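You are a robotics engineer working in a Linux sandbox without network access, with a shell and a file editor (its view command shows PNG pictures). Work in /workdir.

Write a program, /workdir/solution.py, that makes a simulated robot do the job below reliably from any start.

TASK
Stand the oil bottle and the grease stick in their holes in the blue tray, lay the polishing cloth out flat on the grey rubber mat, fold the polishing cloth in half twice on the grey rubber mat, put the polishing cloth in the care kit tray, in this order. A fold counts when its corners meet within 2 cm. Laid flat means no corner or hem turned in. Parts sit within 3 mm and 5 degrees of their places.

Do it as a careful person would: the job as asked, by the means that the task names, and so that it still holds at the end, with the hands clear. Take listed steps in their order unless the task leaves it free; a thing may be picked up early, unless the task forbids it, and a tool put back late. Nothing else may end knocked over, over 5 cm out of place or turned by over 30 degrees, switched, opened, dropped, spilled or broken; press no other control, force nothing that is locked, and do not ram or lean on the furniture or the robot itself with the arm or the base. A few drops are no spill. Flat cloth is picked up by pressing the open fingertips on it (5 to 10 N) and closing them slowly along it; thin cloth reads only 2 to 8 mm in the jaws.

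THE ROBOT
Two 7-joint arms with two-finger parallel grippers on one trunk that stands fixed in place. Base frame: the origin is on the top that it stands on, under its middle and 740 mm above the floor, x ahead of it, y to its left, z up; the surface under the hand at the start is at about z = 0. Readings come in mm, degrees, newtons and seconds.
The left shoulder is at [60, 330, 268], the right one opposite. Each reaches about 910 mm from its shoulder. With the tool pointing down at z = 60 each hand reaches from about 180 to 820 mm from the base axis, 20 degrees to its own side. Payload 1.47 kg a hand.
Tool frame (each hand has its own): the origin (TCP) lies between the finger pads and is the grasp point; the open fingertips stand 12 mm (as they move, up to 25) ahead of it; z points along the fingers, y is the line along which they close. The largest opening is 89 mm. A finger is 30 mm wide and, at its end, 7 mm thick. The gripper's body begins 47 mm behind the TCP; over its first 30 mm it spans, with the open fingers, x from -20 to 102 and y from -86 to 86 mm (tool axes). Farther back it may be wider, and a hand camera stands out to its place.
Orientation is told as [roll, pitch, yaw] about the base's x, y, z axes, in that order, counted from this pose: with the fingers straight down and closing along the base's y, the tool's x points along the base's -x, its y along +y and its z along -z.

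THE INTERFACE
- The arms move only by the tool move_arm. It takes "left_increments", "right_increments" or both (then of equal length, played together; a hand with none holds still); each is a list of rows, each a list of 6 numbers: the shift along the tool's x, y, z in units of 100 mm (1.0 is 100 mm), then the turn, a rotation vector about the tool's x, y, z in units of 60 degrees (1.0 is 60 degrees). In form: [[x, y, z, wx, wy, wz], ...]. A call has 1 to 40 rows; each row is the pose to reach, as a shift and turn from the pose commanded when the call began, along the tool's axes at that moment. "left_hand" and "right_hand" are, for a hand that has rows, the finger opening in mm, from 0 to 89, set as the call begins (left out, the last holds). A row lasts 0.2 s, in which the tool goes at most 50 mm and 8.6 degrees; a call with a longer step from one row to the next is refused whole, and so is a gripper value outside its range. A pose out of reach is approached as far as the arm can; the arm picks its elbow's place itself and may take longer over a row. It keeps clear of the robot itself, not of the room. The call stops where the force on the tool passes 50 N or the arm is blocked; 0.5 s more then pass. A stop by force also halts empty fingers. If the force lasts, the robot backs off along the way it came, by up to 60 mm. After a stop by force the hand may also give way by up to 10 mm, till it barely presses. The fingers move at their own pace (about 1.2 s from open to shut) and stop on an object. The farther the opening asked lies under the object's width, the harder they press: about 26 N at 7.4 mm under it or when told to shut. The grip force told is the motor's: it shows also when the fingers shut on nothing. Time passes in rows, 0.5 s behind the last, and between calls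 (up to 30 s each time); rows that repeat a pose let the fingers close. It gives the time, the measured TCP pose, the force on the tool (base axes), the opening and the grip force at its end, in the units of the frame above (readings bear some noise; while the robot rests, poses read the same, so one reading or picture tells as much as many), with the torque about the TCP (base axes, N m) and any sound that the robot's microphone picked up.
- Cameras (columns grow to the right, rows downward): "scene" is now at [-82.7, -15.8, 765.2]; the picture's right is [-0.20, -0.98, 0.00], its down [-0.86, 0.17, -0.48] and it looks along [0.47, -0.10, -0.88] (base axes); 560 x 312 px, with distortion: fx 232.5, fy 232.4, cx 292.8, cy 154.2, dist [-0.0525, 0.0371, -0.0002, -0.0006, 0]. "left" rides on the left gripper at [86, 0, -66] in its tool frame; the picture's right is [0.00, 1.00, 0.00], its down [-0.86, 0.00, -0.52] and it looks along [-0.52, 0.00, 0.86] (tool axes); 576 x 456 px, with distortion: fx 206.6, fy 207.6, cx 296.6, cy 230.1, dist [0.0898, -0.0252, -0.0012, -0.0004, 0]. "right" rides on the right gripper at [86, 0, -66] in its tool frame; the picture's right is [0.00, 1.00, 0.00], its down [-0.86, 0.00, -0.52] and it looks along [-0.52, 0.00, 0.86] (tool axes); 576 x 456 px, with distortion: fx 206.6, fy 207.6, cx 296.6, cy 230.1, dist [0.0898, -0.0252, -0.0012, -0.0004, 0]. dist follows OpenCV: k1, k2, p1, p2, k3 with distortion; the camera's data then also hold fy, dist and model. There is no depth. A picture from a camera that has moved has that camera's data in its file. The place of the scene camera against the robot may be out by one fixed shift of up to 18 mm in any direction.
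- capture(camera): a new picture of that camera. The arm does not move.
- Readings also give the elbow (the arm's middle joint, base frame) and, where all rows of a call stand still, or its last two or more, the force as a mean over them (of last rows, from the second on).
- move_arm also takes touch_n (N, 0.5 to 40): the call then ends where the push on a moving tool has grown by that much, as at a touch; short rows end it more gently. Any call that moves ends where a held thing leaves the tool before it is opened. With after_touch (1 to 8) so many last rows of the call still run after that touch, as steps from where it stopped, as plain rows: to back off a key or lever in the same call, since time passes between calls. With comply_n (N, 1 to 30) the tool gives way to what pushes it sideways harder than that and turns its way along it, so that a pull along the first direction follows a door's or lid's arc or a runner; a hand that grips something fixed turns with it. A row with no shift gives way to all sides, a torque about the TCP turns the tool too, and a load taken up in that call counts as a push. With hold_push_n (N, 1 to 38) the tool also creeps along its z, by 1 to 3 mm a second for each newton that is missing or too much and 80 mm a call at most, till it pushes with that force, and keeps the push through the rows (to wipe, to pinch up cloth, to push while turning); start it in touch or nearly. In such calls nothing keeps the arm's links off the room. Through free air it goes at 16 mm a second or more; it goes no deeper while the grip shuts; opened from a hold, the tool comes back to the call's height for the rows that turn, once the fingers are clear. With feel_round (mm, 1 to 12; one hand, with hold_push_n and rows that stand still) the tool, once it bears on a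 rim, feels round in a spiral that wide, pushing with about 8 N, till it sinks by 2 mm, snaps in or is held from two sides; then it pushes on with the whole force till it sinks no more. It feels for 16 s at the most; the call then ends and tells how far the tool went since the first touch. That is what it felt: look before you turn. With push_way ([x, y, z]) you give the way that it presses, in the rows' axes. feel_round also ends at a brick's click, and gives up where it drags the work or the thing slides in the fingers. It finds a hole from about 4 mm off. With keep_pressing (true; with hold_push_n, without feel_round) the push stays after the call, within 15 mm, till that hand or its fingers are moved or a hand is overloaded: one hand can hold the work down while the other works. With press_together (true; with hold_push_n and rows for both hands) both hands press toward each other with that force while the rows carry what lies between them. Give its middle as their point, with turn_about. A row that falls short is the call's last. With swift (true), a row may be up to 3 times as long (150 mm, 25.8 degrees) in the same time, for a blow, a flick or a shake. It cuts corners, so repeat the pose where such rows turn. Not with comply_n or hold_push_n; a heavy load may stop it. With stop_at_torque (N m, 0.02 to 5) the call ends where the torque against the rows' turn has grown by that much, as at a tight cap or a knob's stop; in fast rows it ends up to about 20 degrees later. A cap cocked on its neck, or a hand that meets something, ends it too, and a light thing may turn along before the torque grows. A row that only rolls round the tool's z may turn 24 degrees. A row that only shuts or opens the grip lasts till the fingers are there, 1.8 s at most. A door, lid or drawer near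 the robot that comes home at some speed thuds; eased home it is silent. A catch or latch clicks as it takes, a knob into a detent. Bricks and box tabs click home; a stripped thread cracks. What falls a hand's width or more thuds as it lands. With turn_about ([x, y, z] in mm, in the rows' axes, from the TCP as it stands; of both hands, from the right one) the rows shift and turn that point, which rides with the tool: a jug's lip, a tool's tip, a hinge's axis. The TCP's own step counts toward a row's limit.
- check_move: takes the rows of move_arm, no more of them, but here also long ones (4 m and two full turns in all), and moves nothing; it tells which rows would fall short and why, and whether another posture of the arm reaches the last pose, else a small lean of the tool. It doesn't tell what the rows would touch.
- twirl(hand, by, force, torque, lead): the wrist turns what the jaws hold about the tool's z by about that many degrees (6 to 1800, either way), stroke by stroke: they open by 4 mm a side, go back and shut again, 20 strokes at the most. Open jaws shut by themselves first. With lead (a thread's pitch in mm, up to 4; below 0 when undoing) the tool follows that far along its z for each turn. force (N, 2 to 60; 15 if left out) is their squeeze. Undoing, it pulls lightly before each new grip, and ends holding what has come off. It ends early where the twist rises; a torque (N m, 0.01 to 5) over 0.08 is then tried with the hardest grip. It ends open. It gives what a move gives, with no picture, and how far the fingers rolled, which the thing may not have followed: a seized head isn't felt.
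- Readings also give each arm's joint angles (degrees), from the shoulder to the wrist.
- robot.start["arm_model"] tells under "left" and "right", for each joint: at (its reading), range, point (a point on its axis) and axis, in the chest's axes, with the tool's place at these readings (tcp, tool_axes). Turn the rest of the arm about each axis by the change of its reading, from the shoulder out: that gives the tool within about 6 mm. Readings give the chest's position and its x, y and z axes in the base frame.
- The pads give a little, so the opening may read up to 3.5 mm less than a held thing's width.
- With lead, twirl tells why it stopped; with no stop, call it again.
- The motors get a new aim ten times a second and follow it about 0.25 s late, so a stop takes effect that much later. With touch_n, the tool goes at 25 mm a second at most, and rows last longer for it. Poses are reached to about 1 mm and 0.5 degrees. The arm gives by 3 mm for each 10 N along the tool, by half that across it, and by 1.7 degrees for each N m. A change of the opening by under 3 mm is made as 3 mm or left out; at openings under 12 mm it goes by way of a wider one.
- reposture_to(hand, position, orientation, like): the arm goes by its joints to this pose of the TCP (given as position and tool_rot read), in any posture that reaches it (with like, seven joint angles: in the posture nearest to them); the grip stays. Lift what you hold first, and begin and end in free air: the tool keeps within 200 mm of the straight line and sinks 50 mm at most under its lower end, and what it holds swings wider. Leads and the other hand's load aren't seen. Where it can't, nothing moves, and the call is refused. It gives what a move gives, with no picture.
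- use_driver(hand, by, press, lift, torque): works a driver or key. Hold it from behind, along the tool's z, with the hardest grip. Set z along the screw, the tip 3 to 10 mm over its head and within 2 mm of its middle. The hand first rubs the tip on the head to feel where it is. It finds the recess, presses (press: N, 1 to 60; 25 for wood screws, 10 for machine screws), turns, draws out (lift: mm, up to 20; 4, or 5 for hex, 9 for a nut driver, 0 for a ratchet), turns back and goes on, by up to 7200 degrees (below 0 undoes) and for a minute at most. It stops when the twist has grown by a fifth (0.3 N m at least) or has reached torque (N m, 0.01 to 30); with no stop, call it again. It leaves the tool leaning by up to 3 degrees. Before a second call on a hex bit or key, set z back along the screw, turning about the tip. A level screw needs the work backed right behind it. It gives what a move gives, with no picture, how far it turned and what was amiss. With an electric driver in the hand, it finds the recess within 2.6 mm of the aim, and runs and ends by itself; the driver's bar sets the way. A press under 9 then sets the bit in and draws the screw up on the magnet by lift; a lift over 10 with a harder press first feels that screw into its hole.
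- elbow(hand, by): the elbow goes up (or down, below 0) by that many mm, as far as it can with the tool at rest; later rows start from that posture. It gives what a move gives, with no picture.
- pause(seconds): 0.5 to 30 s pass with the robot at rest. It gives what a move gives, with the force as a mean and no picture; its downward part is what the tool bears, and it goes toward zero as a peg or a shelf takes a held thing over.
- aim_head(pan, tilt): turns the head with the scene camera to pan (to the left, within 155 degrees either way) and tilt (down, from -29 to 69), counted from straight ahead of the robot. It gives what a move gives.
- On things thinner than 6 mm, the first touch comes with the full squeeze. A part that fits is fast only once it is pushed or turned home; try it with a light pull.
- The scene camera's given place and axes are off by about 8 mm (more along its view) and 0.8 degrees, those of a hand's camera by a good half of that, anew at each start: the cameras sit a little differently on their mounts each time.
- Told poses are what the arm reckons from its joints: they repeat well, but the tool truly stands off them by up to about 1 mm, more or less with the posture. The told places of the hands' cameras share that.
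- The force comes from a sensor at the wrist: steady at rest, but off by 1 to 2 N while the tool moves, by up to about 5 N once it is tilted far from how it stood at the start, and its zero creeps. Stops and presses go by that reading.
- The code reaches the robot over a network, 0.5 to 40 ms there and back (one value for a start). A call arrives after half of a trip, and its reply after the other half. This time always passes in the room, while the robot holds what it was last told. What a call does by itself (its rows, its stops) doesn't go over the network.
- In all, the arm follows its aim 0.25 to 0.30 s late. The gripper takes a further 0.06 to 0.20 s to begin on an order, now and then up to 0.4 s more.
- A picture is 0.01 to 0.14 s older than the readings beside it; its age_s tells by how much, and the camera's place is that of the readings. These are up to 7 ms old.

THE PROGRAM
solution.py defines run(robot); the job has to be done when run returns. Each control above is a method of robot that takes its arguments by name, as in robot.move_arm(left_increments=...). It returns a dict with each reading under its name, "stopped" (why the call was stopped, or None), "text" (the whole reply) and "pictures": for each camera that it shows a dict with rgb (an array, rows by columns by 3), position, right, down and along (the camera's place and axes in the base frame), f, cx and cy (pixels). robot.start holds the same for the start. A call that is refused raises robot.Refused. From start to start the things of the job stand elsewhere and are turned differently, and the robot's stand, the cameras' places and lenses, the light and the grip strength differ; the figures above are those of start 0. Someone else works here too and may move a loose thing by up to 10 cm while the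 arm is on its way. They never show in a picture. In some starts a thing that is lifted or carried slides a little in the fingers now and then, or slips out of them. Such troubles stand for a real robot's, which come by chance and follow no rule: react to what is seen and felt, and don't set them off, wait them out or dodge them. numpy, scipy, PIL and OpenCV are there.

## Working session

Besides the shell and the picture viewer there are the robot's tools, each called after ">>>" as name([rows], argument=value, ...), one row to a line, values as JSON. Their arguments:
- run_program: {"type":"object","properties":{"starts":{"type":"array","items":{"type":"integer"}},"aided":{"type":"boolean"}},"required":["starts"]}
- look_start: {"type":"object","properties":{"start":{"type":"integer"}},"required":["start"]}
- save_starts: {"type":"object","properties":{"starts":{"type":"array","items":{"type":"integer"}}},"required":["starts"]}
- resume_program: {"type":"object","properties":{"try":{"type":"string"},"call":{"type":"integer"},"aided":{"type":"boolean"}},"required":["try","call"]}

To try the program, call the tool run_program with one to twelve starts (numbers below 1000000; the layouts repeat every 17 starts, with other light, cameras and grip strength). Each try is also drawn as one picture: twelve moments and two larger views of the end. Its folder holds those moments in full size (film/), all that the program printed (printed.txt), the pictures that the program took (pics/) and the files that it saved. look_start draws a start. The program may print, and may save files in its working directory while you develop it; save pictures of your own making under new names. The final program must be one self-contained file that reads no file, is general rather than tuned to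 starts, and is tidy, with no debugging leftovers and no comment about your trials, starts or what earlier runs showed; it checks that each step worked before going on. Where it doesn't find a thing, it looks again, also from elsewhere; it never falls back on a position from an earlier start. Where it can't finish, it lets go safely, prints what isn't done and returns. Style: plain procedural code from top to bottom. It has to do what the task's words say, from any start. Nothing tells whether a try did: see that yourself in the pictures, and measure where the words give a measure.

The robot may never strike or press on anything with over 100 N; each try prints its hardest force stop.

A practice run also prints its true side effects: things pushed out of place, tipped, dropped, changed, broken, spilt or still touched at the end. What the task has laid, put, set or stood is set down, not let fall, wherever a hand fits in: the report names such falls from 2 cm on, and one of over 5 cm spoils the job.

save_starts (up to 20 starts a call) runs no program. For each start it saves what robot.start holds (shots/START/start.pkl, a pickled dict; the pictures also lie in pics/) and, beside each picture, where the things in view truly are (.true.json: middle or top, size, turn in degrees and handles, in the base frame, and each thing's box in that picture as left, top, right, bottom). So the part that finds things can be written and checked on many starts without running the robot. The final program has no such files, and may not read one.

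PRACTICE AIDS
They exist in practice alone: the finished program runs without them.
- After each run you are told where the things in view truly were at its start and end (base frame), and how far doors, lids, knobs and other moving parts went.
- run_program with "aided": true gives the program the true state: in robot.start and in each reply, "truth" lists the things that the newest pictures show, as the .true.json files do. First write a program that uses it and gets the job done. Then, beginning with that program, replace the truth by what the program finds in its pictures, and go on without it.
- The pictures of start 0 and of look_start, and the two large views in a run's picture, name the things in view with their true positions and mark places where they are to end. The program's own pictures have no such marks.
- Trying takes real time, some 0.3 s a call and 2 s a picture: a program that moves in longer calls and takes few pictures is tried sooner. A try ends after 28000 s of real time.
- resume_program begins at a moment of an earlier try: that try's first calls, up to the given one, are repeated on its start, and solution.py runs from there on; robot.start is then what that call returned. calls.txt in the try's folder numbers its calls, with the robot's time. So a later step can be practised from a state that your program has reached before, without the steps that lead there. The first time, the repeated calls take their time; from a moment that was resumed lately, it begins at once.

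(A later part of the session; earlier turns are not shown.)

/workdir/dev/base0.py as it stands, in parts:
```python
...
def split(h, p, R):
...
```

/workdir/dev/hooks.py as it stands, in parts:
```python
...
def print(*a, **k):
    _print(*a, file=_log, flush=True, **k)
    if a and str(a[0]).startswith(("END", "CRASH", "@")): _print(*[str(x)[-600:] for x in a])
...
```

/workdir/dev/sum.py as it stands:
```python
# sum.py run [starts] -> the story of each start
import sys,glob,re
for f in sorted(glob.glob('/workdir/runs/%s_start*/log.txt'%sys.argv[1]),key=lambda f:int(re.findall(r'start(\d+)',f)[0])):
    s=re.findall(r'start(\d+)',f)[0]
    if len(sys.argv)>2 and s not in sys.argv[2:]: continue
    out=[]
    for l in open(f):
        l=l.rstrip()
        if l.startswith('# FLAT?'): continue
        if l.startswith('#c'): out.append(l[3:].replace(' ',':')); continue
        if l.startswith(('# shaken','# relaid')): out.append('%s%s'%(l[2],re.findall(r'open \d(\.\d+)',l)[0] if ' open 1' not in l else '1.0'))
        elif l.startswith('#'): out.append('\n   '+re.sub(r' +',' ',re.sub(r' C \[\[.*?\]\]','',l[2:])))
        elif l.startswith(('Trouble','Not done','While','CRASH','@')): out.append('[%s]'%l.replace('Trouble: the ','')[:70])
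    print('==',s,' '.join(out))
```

```bash
cd /workdir; python3 dev/sum.py 088 120 121 123 124 125 126 | cut -c1-520
```

```text
== 120 <> s.37 <> s.86 <51,45,37,33,22,22,5> P23/35=0.91 <32,24,21,17,11> P13/25=0.94 <16,13,12,11,8> P18/11=0.95 <17,11,9,8,7,6> r.99 <> 1:f4(1,z6) 2:f9(4,z12) 2:f6(5,z9) 2:f7(5,z9) 2:f7(6,z9) 3:f5(5,z4) 0:f6(6,z8) 0:f6(6,z7) 
   FLAT sides [326. 335. 331. 337.] z [7. 6. 9. 4.] t575 top 12 open 1.00 
   FOLD1 T-B ( 3 out -11) zB 4 zT 8 | T-B ( 3 out 6) zB 9 zT14 t614 top 17 open 0.51 
   FOLD2 r42 ( -9 -2 z 4) ( 3 -3 z 4) ( 5 5 z11) (-13 -1 z14) max 19 t664 top 29 open 0.28 LAG[15,11]~[18,6] 
   STROKED [[0.0, 9.0]] ( -9 -2 z 4) ( 3 -3 z 4) ( 5 5 z10) (-16 6 z16) max 24 t682 top 26 open 0.28 LAG[16,0]~[21,0] 
   pinched g13.0 ( -9 -2 z 4) ( 3 -3 z 4) ( 6 5 z 9) (-14 4 z16) max 22 t717 top 31 open 0.24 gap12.2 
   DRAWN ( -2 -3 z 5) ( 9 -7 z 5) ( -7 10 z 7) (-20 8 z17) max 35 t726 top 26 open 0.26 LAG[28,0]~[31,4] 
   STROKED [[-25.0, -33.0]] ( -1 -6 z 5) ( -0 -11 z21) ( 1 16 z34) ( 0 17 z59) max 59 t742 top 63 open 0.25 LAG[4,0]~[7,0] 
   STROKED [[-1.0, -1.0]] ( -0 -8 z 5) ( 0 -12 z21) ( 0 20 z33) ( -0 25 z37) max 46 t751 top 37 open 0.26 LAG[0,1]~[5,0] 
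   STOWED ( -0 -8 z 5) ( 0 -12 z21) ( 0 20 z33) ( -0 25 z37) max 46 t752 top 37 open 0.26
== 121 <> 
   STOP stopped in row 2 (left hand): the force on the tool passed its limit at 50 N (the readings are from after the stop); the [-63.6, -37.6, 128.8, 118.7, 40.9, 44.0, -11.9] [10.3, -22.4, -29.7, 124.0, -10.9, 76.2, 56.3] 
   STOP stopped in row 2 (left hand): the force on the tool passed its limit at 50 N (the readings are from after the stop); the [-63.8, -37.7, 129.0, 118.4, 41.2, 44.3, -11.9] [10.3, -22.4, -29.7, 124.0, -10.9, 76.2, 56.3] s1.0 <> 3:f3(0,z5) 2:f2(3,z4) 1:f6(2,z14) 0:f4(6,z4) 
   FLAT sides [335. 335. 334. 334.] z [ 4. 14. 4. 5.] t295 top 14 open 1.00 
   FOLD1 T-B ( -0 out -4) zB 4 zT 7 | T-B ( 5 out -1) zB 4 zT 4 t336 top 18 open 0.51 
   FOLD2 r42 ( -7 -3 z 4) ( 2 -1 z 8) ( 4 5 z10) ( -7 -12 z11) max 20 t384 top 31 open 0.27 LAG[12,16]~[11,17] 
   STROKED [[0.0, 14.0]] ( -6 -4 z 4) ( 3 -2 z 7) ( 4 7 z 9) (-10 1 z11) max 16 t402 top 27 open 0.27 LAG[13,0]~[14,6] 
   pinched g9.4 (-10 -3 z 4) ( 4 -3 z 8) ( 5 6 z 9) (-10 -0 z11) max 18 t438 top 29 open 0.24 gap4.7 
   DRAWN ( -3 -2 z 6) ( 2 -2 z11) ( 2 4 z13) (-10 -3 z14) max 13 t448 top 24 open 0.27 LAG[10,6]~[11,7] 
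   STROKED [[-1.0, -1.0]] ( -3 -2 z 6) ( 1 -2 z10) ( 2 4 z12) ( -9 -3 z13) max 13 t461 top 23 open 0.27 LAG[9,5]~[11,7] 
   STOWED ( -3 -2 z 6) ( 1 -2 z10) ( 2 4 z12) ( -9 -3 z13) max 13 t462 top 23 open 0.27
== 123 <> s.95 <18,17,12,9,4> P7/17=0.92 <20,20,19,16,13,13,13,12,9> r1.0 <> 3:f11(10,z12) 3:f5(4,z12) 2:f4(5,z4) 1:f14(11,z20) 1:f5(3,z16) 0:f4(5,z4) 
   FLAT sides [332. 335. 332. 332.] z [ 4. 16. 4. 12.] t422 top 16 open 1.00 
   FOLD1 T-B ( -3 out -4) zB 5 zT14 | T-B ( 3 out 1) zB 4 zT12 t466 top 17 open 0.51 
   FOLD2 r35 ( -9 9 z 8) ( 1 1 z14) ( 7 -9 z12) ( -5 -10 z22) max 24 t515 top 34 open 0.26 LAG[12,14]~[12,18] 
   STROKED [[-1.0, 12.0]] ( -8 7 z 7) ( 3 1 z11) ( 6 -7 z10) ( -8 1 z20) max 20 t549 top 33 open 0.26 LAG[12,0]~[15,6] 
   pinched g8.1 (-11 7 z 7) ( 2 1 z10) ( 8 -7 z 9) ( -3 -2 z20) max 24 t586 top 41 open 0.23 gap5.1 
   DRAWN ( -6 6 z10) ( 0 0 z14) ( 6 -7 z14) (-13 -4 z23) max 21 t596 top 37 open 0.26 LAG[13,5]~[19,11] 
   STROKED [[-18.0, -21.0]] ( -1 8 z 8) ( 0 4 z 9) ( 0 -13 z16) ( -4 -1 z25) max 23 t613 top 38 open 0.25 LAG[1,0]~[5,10] 
   STROKED [[-1.0, -1.0]] ( -1 8 z10) ( 1 3 z10) ( 1 -11 z 7) ( -3 -3 z25) max 20 t622 top 38 open 0.25 LAG[1,2]~[4,11] 
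   STOWED ( -1 8 z10) ( 1 3 z10) ( 1 -11 z 7) ( -3 -3 z25) max 20 t623 top 38 open 0.25
== 124 <> s.81 <> r1.0 <> 1:f4(3,z4) 2:f5(2,z6) 3:f7(3,z4) 3:f3(2,z4) 0:f2(2,z4) 
   FLAT sides [330. 337. 338. 337.] z [4. 4. 6. 4.] t382 top 11 open 1.00 
   FOLD1 T-B ( 1 out -3) zB 4 zT 5 | T-B ( 5 out -2) zB 6 zT 6 t429 top 15 open 0.51 
   FOLD2 r42 ( -5 -4 z 4) ( 2 2 z 4) ( 4 3 z 7) ( -7 -4 z10) max 13 t478 top 32 open 0.27 LAG[12,9]~[11,7] 
   STROKED [[-0.0, 7.0]] ( -5 -4 z 4) ( 2 2 z 4) ( 4 3 z 7) ( -9 2 z 9) max 13 t496 top 32 open 0.27 LAG[9,0]~[13,1] 
   pinched g6.0 ( -9 -3 z 4) ( 3 1 z 4) ( 5 2 z 7) ( -8 1 z 9) max 15 t531 top 25 open 0.24 gap4.4 
   DRAWN ( -5 -2 z 5) ( 2 1 z 7) ( 3 1 z 9) (-18 -1 z10) max 21 t541 top 22 open 0.26 LAG[19,0]~[21,2] 
   STROKED [[-24.0, -24.0]] ( 0 -2 z 5) ( -0 0 z 7) ( -0 2 z 9) ( -7 1 z26) max 22 t556 top 28 open 0.26 LAG[2,2]~[7,1] 
   STROKED [[-1.0, -1.0]] ( 0 -1 z 5) ( -0 -0 z 7) ( 0 1 z 8) ( -3 4 z15) max 11 t565 top 21 open 0.26 LAG[0,0]~[3,0] 
   STOWED ( 0 -1 z 5) ( -0 -0 z 7) ( 0 1 z 8) ( -3 4 z15) max 11 t566 top 21 open 0.26
== 125 [oil bottle has slid in the fingers] <> s.97 <16,15,7> P10/20=0.97 <14,12> 
   STOP stopped in row 5 (left hand): the force on the tool passed its limit at 50 N (the readings are from after the stop); the [12.1, 12.6, 41.8, 144.1, -17.9, 27.6, -62.1] [9.4, 17.7, 8.5, 131.6, -4.7, 31.1, -27.2] P8/17=0.97 <14,12,6,6> r1.0 <> 2:f2(3,z4) 1:f42(24,z28) 1:f38(18,z14) 1:f20(9,z4) 1:f3(1,z6) 0:f2(3,z4) 3:f3(3,z10) 
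   FLAT sides [336. 334. 335. 338.] z [ 4. 6. 4. 10.] t461 top 11 open 1.00 
   FOLD1 T-B ( 5 out -1) zB 9 zT 9 | T-B ( -0 out -4) zB 7 zT13 t507 top 18 open 0.51 
   FOLD2 r35 ( -7 2 z 4) ( 3 2 z 4) ( 4 -3 z14) ( -2 1 z12) max 16 t554 top 25 open 0.27 LAG[10,0]~[6,1] 
   pinched g12.9 ( -8 2 z 4) ( 3 1 z 4) ( 5 -3 z13) ( 1 0 z12) max 17 t616 top 27 open 0.24 gap12.5 
   DRAWN ( -4 2 z 5) ( 3 2 z 6) ( 1 -4 z15) (-12 3 z15) max 17 t626 top 23 open 0.27 LAG[17,0]~[14,0] 
   STROKED [[-17.0, -20.0]] ( -0 3 z 5) ( 0 3 z 6) ( 0 -6 z17) ( -0 3 z16) max 15 t643 top 20 open 0.26 LAG[4,0]~[2,0] 
   STROKED [[-1.0, -1.0]] ( -0 2 z 5) ( 0 1 z 6) ( 0 -3 z 8) ( -1 1 z18) max 13 t651 top 20 open 0.26 LAG[6,0]~[2,1] 
   STOWED ( -0 2 z 5) ( 0 1 z 6) ( 0 -3 z 8) ( -1 1 z18) max 13 t652 top 20 open 0.26
== 126 [left hand lost its hold] [fingers touched something beside the grease stick] [grease stick has slid in the fingers] 
   STOP stopped in row 8 (left hand): it sank and bears again, or is held from two sides; the commanded pose is now the measured [-14.8, 47.7, 16.2, 76.1, -14.9, 57.8, 127.7] [37.9, -33.4, -49.4, 123.3, -24.8, 80.7, 60.0] <> s.78 <> r.98 <9,7,7> r.99 <> 3:f2(1,z4) 0:f6(3,z9) 0:f3(2,z8) 1:f7(6,z4) 1:f4(2,z4) 2:f3(3,z7) 
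   FLAT sides [334. 334. 332. 339.] z [8. 4. 7. 4.] t594 top 9 open 0.99 
   FOLD1 T-B ( 7 out -5) zB 4 zT 4 | T-B ( 7 out 3) zB10 zT14 t637 top 34 open 0.50 
   FOLD2 r35 (-10 3 z 4) ( 2 -1 z 4) ( 9 -1 z 5) ( -9 1 z10) max 19 t685 top 23 open 0.27 LAG[19,0]~[18,2] 
   pinched g8.3 (-12 3 z 4) ( 2 -2 z 4) ( 10 -2 z 4) ( -9 0 z 8) max 23 t749 top 32 open 0.23 gap3.8 
   DRAWN ( -8 4 z 5) ( 2 -2 z 5) ( 6 -2 z 8) (-15 2 z11) max 21 t759 top 32 open 0.26 LAG[20,0]~[21,3] 
   STROKED [[-21.0, -29.0]] ( 1 6 z 5) ( 1 -7 z 5) ( -3 1 z12) ( -2 6 z30) max 29 t778 top 32 open 0.26 LAG[29,3]~[6,0] 
   STROKED [[-1.0, -1.0]] ( 2 6 z 5) ( 1 -7 z 5) ( -3 1 z10) ( -5 8 z27) max 28 t787 top 28 open 0.26 LAG[22,3]~[8,0] [Not done: the cloth's corners are 22 mm apart] 
   STOWED ( 2 6 z 5) ( 1 -7 z 5) ( -3 1 z10) ( -5 8 z27) max 28 t788 top 28 open 0.26
```

```bash
cd /workdir; python3 dev/sum.py 088 127 128 129 130 131 | cut -c1-520
```

```text
== 127 <> s.99 <9,8,7,4> P5/10=0.98 <> 3:f7(5,z4) 3:f4(3,z4) 0:f6(5,z6) 0:f4(6,z4) 1:f9(6,z4) 1:f3(2,z4) 2:f2(4,z4) 
   FLAT sides [331. 336. 335. 333.] z [4. 4. 4. 4.] t337 top 10 open 0.98 
   FOLD1 T-B ( 4 out -6) zB 4 zT 5 | T-B ( 3 out 3) zB 8 zT10 t384 top 14 open 0.51 
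   FOLD2 r35 ( -7 -4 z 4) ( 2 1 z 4) ( 4 4 z 5) ( -5 -8 z 9) max 16 t439 top 26 open 0.27 LAG[11,14]~[9,12] 
   STROKED [[-0.0, 12.0]] ( -5 -6 z 4) ( 4 -2 z 4) ( 2 9 z 4) ( -8 3 z 9) max 17 t473 top 23 open 0.28 LAG[14,0]~[12,6] 
   pinched g12.8 ( -7 -6 z 4) ( 4 -2 z 4) ( 3 9 z 4) ( -4 2 z 7) max 18 t509 top 29 open 0.24 gap12.4 
   DRAWN ( -4 -4 z 6) ( 2 -3 z12) ( 2 7 z14) (-18 8 z13) max 23 t519 top 27 open 0.27 LAG[23,0]~[21,1] 
   STROKED [[-17.0, -22.0]] ( 1 -7 z 5) ( -2 -1 z12) ( 1 8 z16) ( -4 7 z34) max 32 t534 top 34 open 0.25 LAG[1,3]~[6,2] 
   STROKED [[-1.0, -1.0]] ( 1 -9 z 5) ( -2 -1 z 6) ( 1 10 z 7) ( 1 11 z26) max 29 t542 top 28 open 0.25 LAG[1,4]~[2,0] 
   STOWED ( 1 -9 z 5) ( -2 -1 z 6) ( 1 10 z 7) ( 1 11 z26) max 29 t543 top 28 open 0.25
== 128 [grease stick has slid in the fingers] <> s.94 <19,17,13,13,12,9> P16/9=0.96 <16,15,10,10,7> P15/7=0.96 <11,9,8,6> P14/7=0.98 <7> P10/6=0.99 <> 2:f2(2,z4) 1:f5(7,z9) 0:f6(0,z4) 3:f9(6,z10) 3:f8(5,z10) 3:f7(5,z9) 3:f6(4,z9) 
   FLAT sides [333. 331. 338. 326.] z [4. 9. 4. 9.] t438 top 13 open 0.99 
   FOLD1 T-B ( 1 out 9) zB 4 zT 5 | T-B ( 3 out -3) zB11 zT17 t482 top 17 open 0.52 
   FOLD2 r42 (-10 1 z 4) ( 5 3 z 4) ( 5 -3 z 7) ( 4 -20 z11) max 26 t530 top 27 open 0.27 LAG[2,24]~[1,23] 
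   STROKED [[0.0, 22.0]] ( -7 -8 z 4) ( 4 4 z 4) ( 2 4 z 6) ( 4 -9 z11) max 16 t550 top 28 open 0.26 LAG[5,0]~[0,13] [cloth's corners are 99 mm apart] <> 
   TOP PINCHED t567 top 37 open 0.26 s.52 <> s.88 <43,36,26,18,13,13,12,11,9> P22/28=0.88 <29,21,21,21,19,19,19,15,10,6> r1.0 <> 0:f5(5,z4) 3:f10(9,z13) 3:f4(3,z9) 2:f3(3,z4) 1:f4(3,z10) 
   FLAT sides [330. 333. 331. 336.] z [ 4. 10. 4. 9.] t939 top 10 open 1.00 
   FOLD1 T-B ( 4 out 6) zB 4 zT 8 | T-B ( 5 out -9) zB 4 zT11 t985 top 18 open 0.51 
   FOLD2 r42 ( -6 -1 z 4) ( 2 3 z 5) ( 4 -3 z 7) ( -1 -1 z16) max 13 t1033 top 18 open 0.27 LAG[10,9]~[5,4] 
   STROKED [[0.0, 7.0]] ( -6 -2 z 4) ( 2 2 z 5) ( 4 -1 z 6) ( -4 2 z13) max 11 t1053 top 18 open 0.27 LAG[5,0]~[8,0] 
   pinched g12.2 ( -8 -1 z 4) ( 3 2 z 5) ( 6 -2 z 5) ( 5 2 z11) max 15 t1090 top 33 open 0.23 gap11.9 
   DRAWN ( -9 0 z 5) ( 4 1 z 6) ( 5 -2 z 6) ( 5 2 z13) max 16 t1100 top 23 open 0.26 LAG[2,0]~[1,0] 
   STROKED [[-1.0, -1.0]] (-10 -0 z 5) ( 4 1 z 6) ( 6 -1 z 7) ( 5 1 z12) max 16 t1113 top 23 open 0.25 LAG[0,0]~[1,1] 
   STOWED (-10 -0 z 5) ( 4 1 z 6) ( 6 -1 z 7) ( 5 1 z12) max 16 t1115 top 23 open 0.25
== 129 <> [cloth is no longer where it was] <> s.74 <> [right hand lost its hold] <> s.95 <16,14,13,7,6> P8/21=0.97 <13,11,7> P7/17=0.97 <10,9,5> P8/13=0.97 <9,8,8,4> r.99 <16,9,6> P8/7=1.00 <12,5> 0:f2(4,z7) 3:f20(13,z15) 3:f6(3,z13) 2:f6(3,z4) 1:f5(3,z4) 
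   FLAT sides [330. 330. 330. 330.] z [ 8. 4. 4. 13.] t745 top 13 open 1.00 
   FOLD1 T-B ( 4 out 1) zB 4 zT10 | T-B ( 4 out -3) zB 7 zT 6 t792 top 19 open 0.51 
   FOLD2 r35 ( -5 1 z 4) ( 2 0 z 4) ( 2 -1 z 6) ( 2 -2 z17) max 15 t840 top 21 open 0.26 LAG[8,5]~[0,3] 
   pinched g12.6 ( -8 0 z 5) ( 4 0 z 4) ( 5 -1 z 5) ( 7 -1 z15) max 18 t895 top 27 open 0.24 gap12.6 
   DRAWN ( -3 1 z 6) ( 2 1 z 7) ( 1 -2 z 9) (-10 5 z18) max 17 t905 top 24 open 0.26 LAG[14,0]~[12,0] 
   STROKED [[-16.0, -18.0]] ( -1 4 z 5) ( 0 2 z 5) ( 1 -6 z10) ( 0 7 z19) max 16 t919 top 23 open 0.26 LAG[5,0]~[1,0] 
   STROKED [[-1.0, -1.0]] ( -1 3 z 5) ( 1 1 z 5) ( 1 -4 z 7) ( 1 5 z15) max 13 t928 top 20 open 0.26 LAG[2,0]~[1,0] 
   STOWED ( -1 3 z 5) ( 1 1 z 5) ( 1 -4 z 7) ( 1 5 z15) max 13 t929 top 20 open 0.26
== 130 <> s.90 <30,25,24,24,20,15,9> P8/28=0.92 <26,26,19,14,8,7,6,6> P17/15=0.94 <15,13,12,11,10,7> P16/12=0.94 <11,10,10,9,9,5> P9/8=0.96 <11,9,7,7,6> P12/10=0.96 <8,7,7,6,6,6,5> r.99 <> 3:f4(2,z4) 0:f4(1,z9) 1:f5(4,z4) 2:f5(6,z6) 
   FLAT sides [332. 337. 331. 336.] z [9. 4. 6. 4.] t453 top 10 open 0.99 
   FOLD1 T-B ( 10 out -13) zB 4 zT 9 | T-B ( 18 out 14) zB15 zT30 t499 top 30 open 0.51 
   FOLD2 r42 ( 7 -32 z 4) ( -2 8 z 4) ( -6 24 z 4) (-23 20 z 8) max 60 t544 top 33 open 0.27 LAG[19,4]~[31,4] [cloth's corners are 20 mm apart] <> 
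   TOP PINCHED t572 top 46 open 0.24 [cloth is no longer where it was] <> s.97 <9,7> P8/5=0.96 <8,7,7,6> 3:f2(2,z5) 0:f6(9,z6) 1:f15(7,z4) 1:f4(6,z4) 2:f14(10,z18) 2:f6(4,z16) 
   FLAT sides [331. 324. 336. 337.] z [ 6. 4. 16. 5.] t815 top 16 open 0.97 
   FOLD1 T-B ( 2 out 2) zB 4 zT 6 | T-B ( 4 out -3) zB15 zT18 t856 top 18 open 0.51 
   FOLD2 r42 ( -9 3 z 4) ( 3 -1 z 4) ( 5 -1 z 5) ( -5 -0 z11) max 15 t906 top 26 open 0.26 LAG[9,3]~[10,3] 
   pinched g12.7 ( -9 3 z 4) ( 4 -1 z 4) ( 6 -2 z 6) ( -2 -1 z13) max 16 t953 top 29 open 0.23 gap12.5 
   DRAWN ( -8 3 z 5) ( 3 -1 z 5) ( 4 -2 z 7) (-12 1 z13) max 18 t962 top 32 open 0.26 LAG[14,0]~[17,2] 
   STROKED [[-15.0, -16.0]] ( -1 2 z 5) ( -0 -0 z 5) ( 1 -2 z 6) ( -2 0 z25) max 20 t985 top 29 open 0.25 LAG[2,0]~[4,2] 
   STROKED [[-1.0, -1.0]] ( -2 2 z 5) ( 0 0 z 5) ( 1 -2 z 7) ( 2 -1 z27) max 23 t993 top 28 open 0.25 LAG[0,0]~[0,3] 
   STOWED ( -2 2 z 5) ( 0 0 z 5) ( 1 -2 z 7) ( 2 -1 z27) max 23 t994 top 28 open 0.25
== 131 [oil bottle has slid in the fingers] [left hand lost its hold] [left hand lost its hold] <> s.99 <> 2:f3(4,z4) 1:f5(2,z10) 0:f2(3,z4) 3:f6(7,z4) 
   FLAT sides [335. 330. 334. 332.] z [ 4. 10. 4. 4.] t400 top 11 open 0.99 
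   FOLD1 T-B ( 2 out 1) zB 4 zT 5 | T-B ( 2 out -3) zB 5 zT 6 t441 top 18 open 0.50 
   FOLD2 r35 ( -5 -7 z 4) ( 1 11 z 4) ( 5 -3 z 6) ( -4 -1 z 8) max 19 t490 top 35 open 0.27 LAG[10,10]~[9,12] 
   STROKED [[0.0, 8.0]] ( -5 -8 z 4) ( 1 10 z 4) ( 4 -1 z 6) ( -7 5 z 8) max 19 t521 top 35 open 0.26 LAG[8,2]~[11,5] 
   pinched g11.5 ( -6 -8 z 4) ( 2 10 z 4) ( 5 -2 z 6) ( -5 4 z 9) max 20 t558 top 38 open 0.22 gap11.2 
   DRAWN ( -4 -8 z 5) ( 10 9 z 5) ( -7 -1 z 8) (-15 5 z 8) max 26 t568 top 34 open 0.26 LAG[26,0]~[25,5] 
   STROKED [[-21.0, -22.0]] ( 0 -12 z 5) ( 0 12 z12) ( -0 -0 z22) ( -2 7 z20) max 25 t584 top 33 open 0.25 LAG[4,0]~[3,5] 
   STROKED [[-1.0, -1.0]] ( 0 -13 z 5) ( 0 13 z10) ( -1 0 z18) ( -1 7 z19) max 26 t592 top 34 open 0.24 LAG[2,1]~[2,6] 
   STOWED ( 0 -13 z 5) ( 0 13 z10) ( -1 0 z18) ( -1 7 z19) max 26 t593 top 34 open 0.24
```

```bash
cd /workdir; cat > dev/d1.py <<'E'
import sys,re,glob,numpy as np
np.set_printoptions(precision=0,suppress=True,linewidth=200)
for f in [x for a in sys.argv[1:] for x in sorted(glob.glob('/workdir/runs/%s/log.txt'%a))]:
    L=open(f).read().split('\n')
    i1=[i for i,l in enumerate(L) if l.startswith('# FOLD1')]; i2=[i for i,l in enumerate(L) if l.startswith('# FOLD2')]
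    for b in i2:
        a=max(i for i in i1 if i<b)
        C=lambda l: np.array(eval(re.search(r'C (\[\[.*?\]\])',l).group(1)),float)
        c0=C(L[a]); d=np.linalg.norm(c0[:,None,:2]-c0[None,:,:2],axis=-1)
        p=np.argsort(d[0])[:2]; q=[k for k in range(4) if k not in p]
        # hems join neighbours
        hems=[(i,j) for i in p for j in q if abs(i-j) in (1,3)]
        hems.sort(key=lambda h:c0[list(h),2].sum()); B,T=hems
        u=c0[B[1],:2]-c0[B[0],:2]; u/=np.linalg.norm(u); v=u[::-1]*(1,-1)
        out=[]
        for l in L[a+1:b]:
            m=re.match(r'  [\d.]+ (\S+) .* C \[\[',l)
            if not m or 'hover' in m.group(1): continue
            c=C(l); g=re.findall(r' g([\d.]+)/',l)
            tb,tt=(np.linalg.norm(c[h[0]]-c[h[1]]) for h in (B,T))
            out.append((m.group(1).split('<')[0][:5],g,tb,tt,c))
        base=out[0][2]-out[0][3]
        print(f.split('/')[-2],'B %.0f T %.0f'%out[0][2:4],re.sub(' +',' ',L[b][8:75]))
        s=''
        for n,g,tb,tt,c in out:
            if n in('press',): continue
            if tb>150: s+=' %s%.0f:%.0f/%.0f'%(n[0],float(g[0]),out[0][2]-tb,out[0][3]-tt)
            elif c[:,2].max()>0: s+=' | %s z%s g%s'%(n[0],c[[B[0],B[1],T[0],T[1]],2],'/'.join(g)) if n=='lay_d' and c[:,2].min()>8 else ''
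        print('    ',s)
E
python3 dev/d1.py '088_start*' '087_start*'
```

```text
088_start120 B 337 T 332 r42 ( -9 -2 z 4) ( 3 -3 z 4) ( 5 5 z11) (-13 -1 z14) max 19 
      m46:0/0 m44:0/7 m44:0/7 m44:0/7 m44:0/10 m44:0/14 m44:0/14 m36:5/15 m23:18/28 m12:30/40 m3:36/47 m3:37/49
088_start121 B 338 T 332 r42 ( -7 -3 z 4) ( 2 -1 z 8) ( 4 5 z10) ( -7 -12 z11) max 20 
      m46:0/0 m46:0/0 m46:0/7 m46:0/9 m47:0/10 m36:1/9 m23:15/22 m13:26/32 m3:39/43 m3:39/45
088_start123 B 337 T 334 r35 ( -9 9 z 8) ( 1 1 z14) ( 7 -9 z12) ( -5 -10 z22) max 24 
      m46:0/0 m47:0/0 m47:0/7 m47:0/7 m48:0/7 m37:8/13 m26:19/23 m13:32/36 m6:41/44 m5:41/44
088_start124 B 339 T 334 r42 ( -5 -4 z 4) ( 2 2 z 4) ( 4 3 z 7) ( -7 -4 z10) max 13 
      m46:0/0 m46:0/0 m46:0/0 m46:-0/7 m46:-0/8 m47:-0/8 m36:9/15 m23:23/27 m12:35/39 m5:38/43 m5:39/45
088_start125 B 338 T 334 r35 ( -7 2 z 4) ( 3 2 z 4) ( 4 -3 z14) ( -2 1 z12) max 16 
      m46:0/0 m45:1/8 m44:1/13 m44:1/14 m45:1/14 m36:3/15 m23:14/24 m12:25/35 m5:32/41 m4:35/44
088_start126 B 338 T 335 r35 (-10 3 z 4) ( 2 -1 z 4) ( 9 -1 z 5) ( -9 1 z10) max 19 
      m46:0/0 m47:0/0 m47:0/0 m46:1/7 m46:1/9 m47:1/9 m36:6/13 m24:17/25 m12:30/37 m4:37/45 m4:40/47
088_start127 B 338 T 336 r35 ( -7 -4 z 4) ( 2 1 z 4) ( 4 4 z 5) ( -5 -8 z 9) max 16 
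      m46:0/0 m47:0/0 m46:0/0 m46:0/7 m46:0/9 m47:-0/9 m32:12/18 m24:20/24 m12:36/41 m4:36/41 m4:38/43
088_start128 B 332 T 338 r42 (-10 1 z 4) ( 5 3 z 4) ( 5 -3 z 7) ( 4 -20 z11) max 26 
      m46:0/0 m46:-0/2 m46:-0/2 m46:-0/2 m46:-0/7 m46:-0/10 m47:-0/10 m34:3/13 m24:13/23 m12:25/34 m3:34/44 m3:37/46
088_start128 B 336 T 333 r42 ( -6 -1 z 4) ( 2 3 z 5) ( 4 -3 z 7) ( -1 -1 z16) max 13 
      m46:0/0 m46:0/0 m46:0/0 m46:0/0 m46:0/6 m46:0/6 m46:0/6 m36:5/12 m23:17/21 m11:30/31 m4:36/39 m3:42/43
088_start129 B 335 T 332 r35 ( -5 1 z 4) ( 2 0 z 4) ( 2 -1 z 6) ( 2 -2 z17) max 15 
      m46:0/0 m46:0/0 m46:-0/5 m46:-0/6 m46:-0/6 m35:3/9 m24:12/18 m12:27/30 m6:30/36 m4:36/38
088_start130 B 327 T 328 r42 ( 7 -32 z 4) ( -2 8 z 4) ( -6 24 z 4) (-23 20 z 8) max 60 
      m46:0/0 m46:0/0 m46:1/5 m46:3/8 m46:3/9 m36:19/21 m25:22/20 m11:37/35 m5:40/42 m2:43/47
088_start130 B 335 T 334 r42 ( -9 3 z 4) ( 3 -1 z 4) ( 5 -1 z 5) ( -5 -0 z11) max 15 
      m46:0/0 m46:0/1 m46:0/2 m46:0/2 m46:-0/7 m46:0/8 m46:0/8 m35:3/10 m24:14/20 m12:25/30 m4:35/38 m4:39/42
088_start131 B 337 T 335 r35 ( -5 -7 z 4) ( 1 11 z 4) ( 5 -3 z 6) ( -4 -1 z 8) max 19 
      m46:0/0 m46:0/0 m47:0/0 m46:0/8 m47:0/11 m47:3/13 m36:8/16 m23:21/28 m8:43/52 m4:46/55 m3:48/57
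087_start100 B 336 T 334 r42 ( -5 -0 z 4) ( 0 -0 z 5) ( 4 1 z 7) ( -3 -1 z 9) max 10 
      m46:0/0 m46:0/0 m46:0/0 m46:1/5 m46:0/6 m46:1/7 m36:6/12 m23:20/26 m12:32/36 m4:35/40 m4:36/42
087_start101 B 337 T 335 r42 ( -3 -6 z 4) ( -2 4 z 8) ( 4 3 z 9) ( -4 -9 z14) max 15 
      m46:0/0 m46:0/1 m46:0/1 m46:0/1 m47:1/7 m46:1/9 m42:4/11 m36:5/12 m24:17/22 m11:30/36 m4:37/42 m4:37/43
087_start104 B 333 T 337 r42 ( -4 1 z 4) ( 2 -4 z 4) ( 2 2 z 5) ( 0 -5 z 8) max 8 t
      m46:0/0 m46:0/1 m46:0/8 m46:0/12 m47:0/12 m35:2/14 m23:14/24 m12:27/35 m3:36/44 m2:36/43
087_start107 B 332 T 337 r42 ( -7 -4 z 4) ( 3 -6 z 4) ( 4 10 z 4) (-14 4 z 7) max 20 
      m46:0/0 m46:-0/0 m46:3/1 m46:6/1 m47:6/1 m34:15/9 m25:21/20 m10:39/41 m4:49/47 m2:56/50
087_start110 B 338 T 335 r35 ( -5 -3 z 4) ( 4 -3 z 4) ( 2 5 z11) ( -5 -5 z13) max 13 
      m46:0/0 m46:-0/0 m46:2/9 m46:2/13 m46:2/13 m36:4/16 m24:16/28 m13:30/41 m4:36/48 m3:38/49
087_start111 B 337 T 337 r35 ( -8 2 z 4) ( 3 2 z 4) ( 5 -4 z 5) ( 0 0 z11) max 14 
      m46:0/0 m46:0/1 m46:0/1 m46:-0/7 m46:-0/8 m47:-0/8 m34:5/15 m25:15/25 m12:29/37 m4:36/46 m3:38/48
```

```bash
cd /workdir; grep -n "draw_into_bay\|close_on\|take_up\|# DRAWN\|press" runs/088_start124/log.txt | tail -32 | cut -c1-230; cat > dev/d2.py <<'E'
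import sys,re,glob,numpy as np
np.set_printoptions(precision=0,suppress=True,linewidth=200)
C=lambda l: np.array(eval(re.search(r'C (\[\[.*?\]\])',l).group(1)),float)
for f in [x for a in sys.argv[1:] for x in sorted(glob.glob('/workdir/runs/%s/log.txt'%a))]:
    L=open(f).read().split('\n')
    for b in [i for i,l in enumerate(L) if l.startswith('# DRAWN')]:
        p=max(i for i,l in enumerate(L[:b]) if l.startswith('# pinched'))
        a=max(i for i,l in enumerate(L[:p]) if l.startswith('>> on_one_level'))
        inward=np.array(re.findall(r'\[ *(\S+) +(\S+?) *\]',L[a])[1],float); inward=np.round(inward/.7)*.7071
        o=np.array(re.findall(r'\( *(-?\d+) +(-?\d+) z *(\d+)\)',L[p]),float); c=C(L[p]); x=c[:,:2]@inward
        import itertools
        order=min(itertools.permutations(range(4)),key=lambda k:np.std(x[list(k)]-o[:,0])+np.abs(c[list(k),2]-o[:,2]).sum())
        s='';x0=None
        for l in L[a:b]:
            m=re.match(r'  [\d.]+ (\S+) .* C \[\[',l)
            if not m: continue
            x=C(l)[list(order),:2]@inward
            if x0 is None: x0=x
            g=float(re.findall(r' g([\d.]+)/',l)[0]); F=np.array(re.search(r'F\[(.*?)\]',l).group(1).split(),float)
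            if abs(x-x0).max()<60: s+=' g%.0f%s'%(g,str((x-x0).round().astype(int).tolist()).replace(' ',''))
            else: s+=' |%s'%str((x-x0-(x-x0)[2]).round().astype(int).tolist()).replace(' ','')
        print(f.split('/')[-2],(x0-x0[2]).round(),re.sub(r'( \S+)\1+',r'\1',s))
E
python3 dev/d2.py '088_start*' '087_start*'
```

```text
305:  415.5 move_arm<shift_pressed | l [530.6 103.8  28.9] [   0    0 -134] F[-3  1 11] g20.0/2 | r [332.3 -99.1  29.7] [   0    0 -134] F[-2  1  9] g11.6/4  C [[435,233,4],[202,-8,4],[424,-227,4],[662,14,4]] top 20 open 0.95
306:  417.0 move_arm<shift_pressed | l [530.7 103.4  29.3] [   0    0 -134] F[0 0 8] g3.6/4 | r [332.7 -99.4  29.4] [   0    0 -134] F[0 0 9] g2.9/7  C [[438,229,4],[207,-12,4],[422,-225,4],[658,17,4]] top 19 open 0.93
307:  418.0 move_arm<take_up | l [528.3 104.8  36.8] [   0    0 -134] F[0 0 0] g3.2/3 | r [ 330.5 -101.    39.8] [   0    0 -134] F[0 0 0] g2.9/6  C [[438,229,4],[207,-12,4],[422,-224,4],[655,21,4]] top 29 open 0.91
331:  451.9 move_arm<press_down | l [391.8  55.1  34.2] [  0   0 -60] F[0 1 0] g45.6/0 | r [460.8 -66.8  36.1] [  0  -8 120] F[0 0 0] g46.0/0  C [[539,141,6],[250,-26,5],[248,-28,4],[543,138,6]] top 15 open 0.51
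332:  453.6 move_arm<press_on | l [392.4  54.9  28.9] [  0   0 -60] F[-2  3  7] g46.4/1 | r [461.7 -65.1  29.3] [  0  -8 120] F[-2 -2 10] g47.2/2  C [[539,141,6],[250,-26,5],[248,-28,4],[543,138,6]] top 15 open 0.51
333:  454.6 move_arm<press_on | l [392.4  54.9  28.8] [  0   0 -60] F[-3  4  9] g46.4/1 | r [461.9 -64.9  29.3] [  0  -8 120] F[-1 -2  8] g46.8/2  C [[539,141,6],[250,-26,5],[248,-28,4],[543,138,6]] top 15 open 0.51
334:  456.1 move_arm<shift_pressed | l [399.7  43.2  28.7] [  0   0 -60] F[-3  4  9] g46.4/1 | r [462.1 -64.7  29.3] [  0  -8 120] F[-1 -2  8] g46.8/2  C [[536,139,6],[253,-24,6],[248,-28,4],[543,138,7]] top 18 open 0.51
337:  457.1 move_arm<shift_pressed | l [400.4  41.8  28.4] [  0   0 -60] F[-3  5  9] g46.4/2 | r [462.2 -64.6  29.2] [  0  -8 120] F[-2 -2 10] g47.2/2  C [[536,139,6],[254,-24,6],[248,-28,4],[543,138,7]] top 20 open 0.51
338:  458.7 move_arm<shift_pressed | l [397.4  47.9  30.8] [  0 -20 -60] F[-3  4 13] g47.2/2 | r [462.  -64.9  29.3] [  0  -8 120] F[-1 -1  8] g46.8/1  C [[536,139,6],[254,-24,6],[248,-28,4],[543,138,7]] top 19 open 0.51
339:  460.2 move_arm<shift_pressed | l [396.8  48.2  32.2] [  0 -20 -60] F[-1  2  8] g35.6/3 | r [462.9 -64.1  30.4] [  0  -8 120] F[ 0 -1  8] g36.0/3  C [[534,138,6],[257,-20,6],[251,-23,4],[539,138,6]] top 21 open 0.50
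340:  461.7 move_arm<shift_pressed | l [397.7  48.3  33.1] [  0 -20 -60] F[0 2 8] g23.1/2 | r [463.  -64.   30.6] [  0  -8 120] F[ 0 -1  9] g24.1/0  C [[530,135,10],[264,-17,6],[257,-18,4],[533,135,10]] top 34 open 0.47
341:  463.2 move_arm<shift_pressed | l [397.9  48.   33. ] [  0 -20 -60] F[0 1 9] g11.6/3 | r [463.6 -64.1  31.1] [  0  -8 120] F[ 0 -1 10] g11.6/4  C [[524,134,9],[268,-13,6],[261,-13,4],[527,134,9]] top 35 open 0.46
342:  464.7 move_arm<shift_pressed | l [397.9  47.9  32.6] [  0 -20 -60] F[ 0  1 12] g5.2/14 | r [463.  -63.2  31. ] [  0  -8 120] F[2 1 8] g3.2/22  C [[520,134,8],[269,-13,6],[261,-13,4],[523,134,8]] top 35 open 0.45
343:  465.7 move_arm<take_up | l [395.6  49.1  41.9] [ -1 -20 -60] F[0 0 0] g5.2/14 | r [459.7 -64.8  39.6] [  1  -8 120] F[0 1 0] g2.3/22  C [[519,132,7],[269,-13,6],[261,-13,4],[523,133,6]] top 41 open 0.46
359:  493.8 move_arm<press_on | l [409.9  31.1  30.3] [   0    0 -180] F[-4  3 10] g0.0/17  C [[365,75,4],[368,75,10],[356,82,8],[358,81,4]] top 32 open 0.27
379:  PIC v051_l_draw_into_bay-draw_into_bay-st
381:  523.3 move_arm<close_on | l [527.6   6.7  38.4] [ 4  0 92] F[0 1 0] g66.0/0  C [[365,75,4],[369,81,9],[356,82,7],[358,81,4]] top 32 open 0.27
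382:  525.0 move_arm<press_on | l [528.4   6.3  23.5] [ 4  0 92] F[-1  2  8] g67.6/3  C [[365,75,4],[370,81,9],[356,82,7],[358,81,4]] top 32 open 0.27
383:  526.0 move_arm<close_on | l [522.2   6.3  24. ] [ 3  0 93] F[5 1 7] g67.6/4  C [[365,75,4],[369,81,9],[356,82,7],[357,81,4]] top 20 open 0.26
384:  527.0 move_arm<close_on | l [514.5   6.   23.6] [ 2  0 92] F[7 1 8] g68.0/5  C [[365,75,4],[369,81,9],[356,82,7],[357,81,4]] top 21 open 0.26
385:  527.9 move_arm<close_on | l [506.3   5.4  27.2] [ 3  0 92] F[6 1 8] g50.8/4  C [[365,75,4],[369,81,9],[356,82,7],[357,81,4]] top 21 open 0.26
386:  528.9 move_arm<close_on | l [500.4   5.   29.3] [ 5  0 92] F[7 1 8] g34.1/3  C [[365,75,4],[369,81,9],[356,82,7],[357,81,4]] top 21 open 0.26
387:  530.3 move_arm<close_on | l [495.9   5.7  30.1] [ 9  0 92] F[0 1 0] g18.5/1 stopped in row 2 (left hand): the held thing left the tool; the commanded pose is now the  C [[365,76,4],[367,81,9],[354,82,7],[356,81,4]] top 22 op
388:  531.2 move_arm<close_on | l [494.    3.6  29.5] [12  0 93] F[4 0 8] g6.0/13  C [[365,76,4],[364,80,9],[351,81,7],[353,80,4]] top 25 open 0.24
390:  532.7 move_arm<take_up | l [488.6   4.9  37.3] [12  0 92] F[0 1 0] g4.4/22  C [[362,76,4],[359,78,9],[345,79,7],[347,78,4]] top 33 open 0.24
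392:>> close_on ({left: ([533.    6.7], [-1. -0.], 92.14)}, {left: <>}, 16, 5.20, ((40, 66), (50, 66), (59, 66), (59, 49), (59, 33), (59, 18), (59, 0))) -> None (cpu 0.1, real 1341)
393:  537.9 move_arm<draw_into_bay | l [729.4 258.1  47.4] [  0   0 135] F[0 1 0] g4.4/22  C [[579,219,5],[587,229,10],[571,216,9],[572,216,7]] top 44 open 0.24
395:  540.8 move_arm<draw_into_bay | l [728.6 257.  118.3] [  0   0 135] F[0 1 0] g44.5/0  C [[579,219,5],[587,229,10],[571,216,9],[572,216,7]] top 22 open 0.26
396:# DRAWN ( -5  -2 z 5) (  2   1 z 7) (  3   1 z 9) (-18  -1 z10) max 21 t541 C [[579,219,5],[587,229,10],[571,216,9],[572,216,7]] top 22 open 0.26
397:>> draw_into_bay ([533.    6.7], [-1. -0.]) -> None (cpu 0.1, real 1377)
409:  552.7 move_arm<press_on | l [626.9 233.   32.5] [  0   0 134] F[-2  1  9] g0.0/18  C [[582,219,5],[587,228,12],[574,216,9],[575,217,6]] top 22 open 0.27
418:  562.7 move_arm<press_on | l [582.8 209.1  32.6] [  0   0 134] F[0 2 8] g0.0/16  C [[564,198,5],[563,199,12],[563,199,7],[564,198,6]] top 22 open 0.26
088_start120 [-10.  -1.   0. -15.]  g66[0,0,0,0] g67[0,0,0,-1] g67[0,0,0,0] g68[0,0,0,0] g50[0,0,0,1] g34[0,0,0,1] g17[0,0,1,1] g13[0,0,1,1] g12[0,1,1,1] |[6,1,0,7]
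088_start121 [ -7.  -1.   0. -10.]  g66[0,0,0,0] g67[0,0,0,-1] g68[0,0,0,-1] g68[0,0,0,0] g50[0,0,0,0] g34[0,0,0,0] g20[0,1,1,1] g9[0,4,4,3] g5[0,4,4,3] |[1,-3,0,1] |[1,-2,0,1]
088_start123 [-10.  -2.   0. -10.]  g66[0,0,0,0] g68[0,0,0,0] g68[0,0,1,2] g51[0,0,1,4] g35[0,0,1,4] g20[1,1,4,6] g8[7,8,11,13] g5[7,8,11,12] |[11,3,0,1]
088_start124 [-6. -1.  0. -9.]  g66[0,0,0,0] g68[0,0,0,-1] g68[0,1,0,0] g51[0,1,0,0] g34[0,1,0,0] g18[0,1,1,1] g6[0,4,4,4] g4[2,8,8,7] |[1,1,0,-2]
088_start125 [-8. -1.  0. -4.]  g66[0,0,0,0] g68[0,0,-1,0] g67[0,0,0,1] g68[0,0,0,1] g50[0,0,0,1] g34[0,0,0,1] g20[1,1,1,2] g13[1,1,2,4] g12[1,2,2,4] |[8,4,0,1]
088_start126 [-13.  -5.   0. -13.]  g66[0,0,0,0] g67[0,0,0,0] g68[0,0,0,0] g51[0,0,0,0] g34[0,0,0,0] g19[0,1,1,1] g8[1,2,3,2] g4[1,2,3,3] |[9,3,0,4]
088_start127 [-5.  1.  0. -7.]  g66[0,0,0,0] g67[0,0,-1,-1] g67[0,0,0,-1] g67[0,0,0,0] g68[0,0,0,0] g50[0,0,0,0] g34[0,0,0,1] g18[0,1,1,4] g13[0,1,2,4] g12[0,1,3,5] |[-4,-6,0,-3] |[-4,-6,0,-2]
088_start128 [-7. -1.  0. -6.]  g66[0,0,0,0] g67[0,0,0,0] g67[0,0,0,1] g68[0,0,0,2] g50[0,0,0,3] g34[0,0,0,3] g18[0,0,0,4] g12[0,2,3,8] g12[0,6,6,11] |[1,2,0,7]
088_start129 [-5.  0.  0.  0.]  g66[0,0,0,0] g67[0,0,0,-1] g67[0,0,1,1] g50[0,0,1,1] g34[0,0,1,1] g19[0,1,1,3] g13[1,5,6,7] g13[1,6,7,8] |[4,1,0,-3] |[4,1,0,-2]
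088_start130 [-10.  -1.   0.  -7.]  g66[0,0,0,0] g67[0,0,0,0] g68[0,0,0,1] g50[0,0,0,1] g34[0,0,0,1] g16[0,1,1,2] g13[1,1,1,3] g12[1,1,1,4] |[6,1,0,0]
088_start131 [-6. -2.  0. -8.]  g66[0,0,0,0] g67[0,0,0,0] g67[0,0,1,1] g51[0,0,1,1] g31[0,0,1,1] g16[0,0,1,1] g12[0,1,1,2] g11[0,4,4,5] |[5,16,0,6] |[4,16,0,6]
087_start100 [-6. -3.  0. -2.]  g54[0,0,0,0] g54[0,0,0,-1] g40[0,0,0,-1] g27[0,0,0,-1] g15[0,1,2,1] g13[3,6,6,6] g13[8,11,12,11] |[4,1,0,-4]
087_start101 [-6. -4.  0. -2.]  g62[0,0,0,0] g63[0,0,0,0] g64[0,0,0,1] g47[0,1,1,2] g33[0,1,1,1] g19[0,1,1,2] g13[0,4,4,5] g12[0,9,9,11] |[-5,1,0,-1]
087_start104 [-4.  0.  0. -1.]  g54[0,0,0,0] g55[0,0,0,0] g55[0,0,0,1] g41[0,0,0,1] g28[0,0,0,1] g14[0,0,0,1] g7[0,0,0,1] g7[1,1,1,4] |[4,-1,0,0] |[5,-1,0,0]
087_start107 [-13.  -6.   0.  -2.]  g62[0,0,0,0] g63[0,0,0,-3] g64[0,0,0,-3] g64[1,0,0,-3] g64[1,0,1,-2] g47[1,0,1,-2] g31[1,0,1,-2] g16[1,0,1,-2] g5[1,1,1,-1] g3[1,1,1,-1] |[-9,-11,0,-2]
087_start110 [-6.  1.  0. -1.]  g54[0,0,0,0] g55[0,0,0,0] g55[0,0,1,0] g41[0,0,1,0] g28[0,0,1,0] g14[0,1,2,1] g6[0,1,2,2] g2[0,1,2,2] |[-5,-5,0,-8]
087_start111 [-10.  -1.   0.  -1.]  g62[0,0,0,0] g63[0,0,0,-1] g63[0,0,0,0] g47[0,0,0,0] g33[0,0,0,0] g19[0,0,0,0] g10[0,1,1,1] g6[0,1,2,2] |[5,2,0,2]
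```

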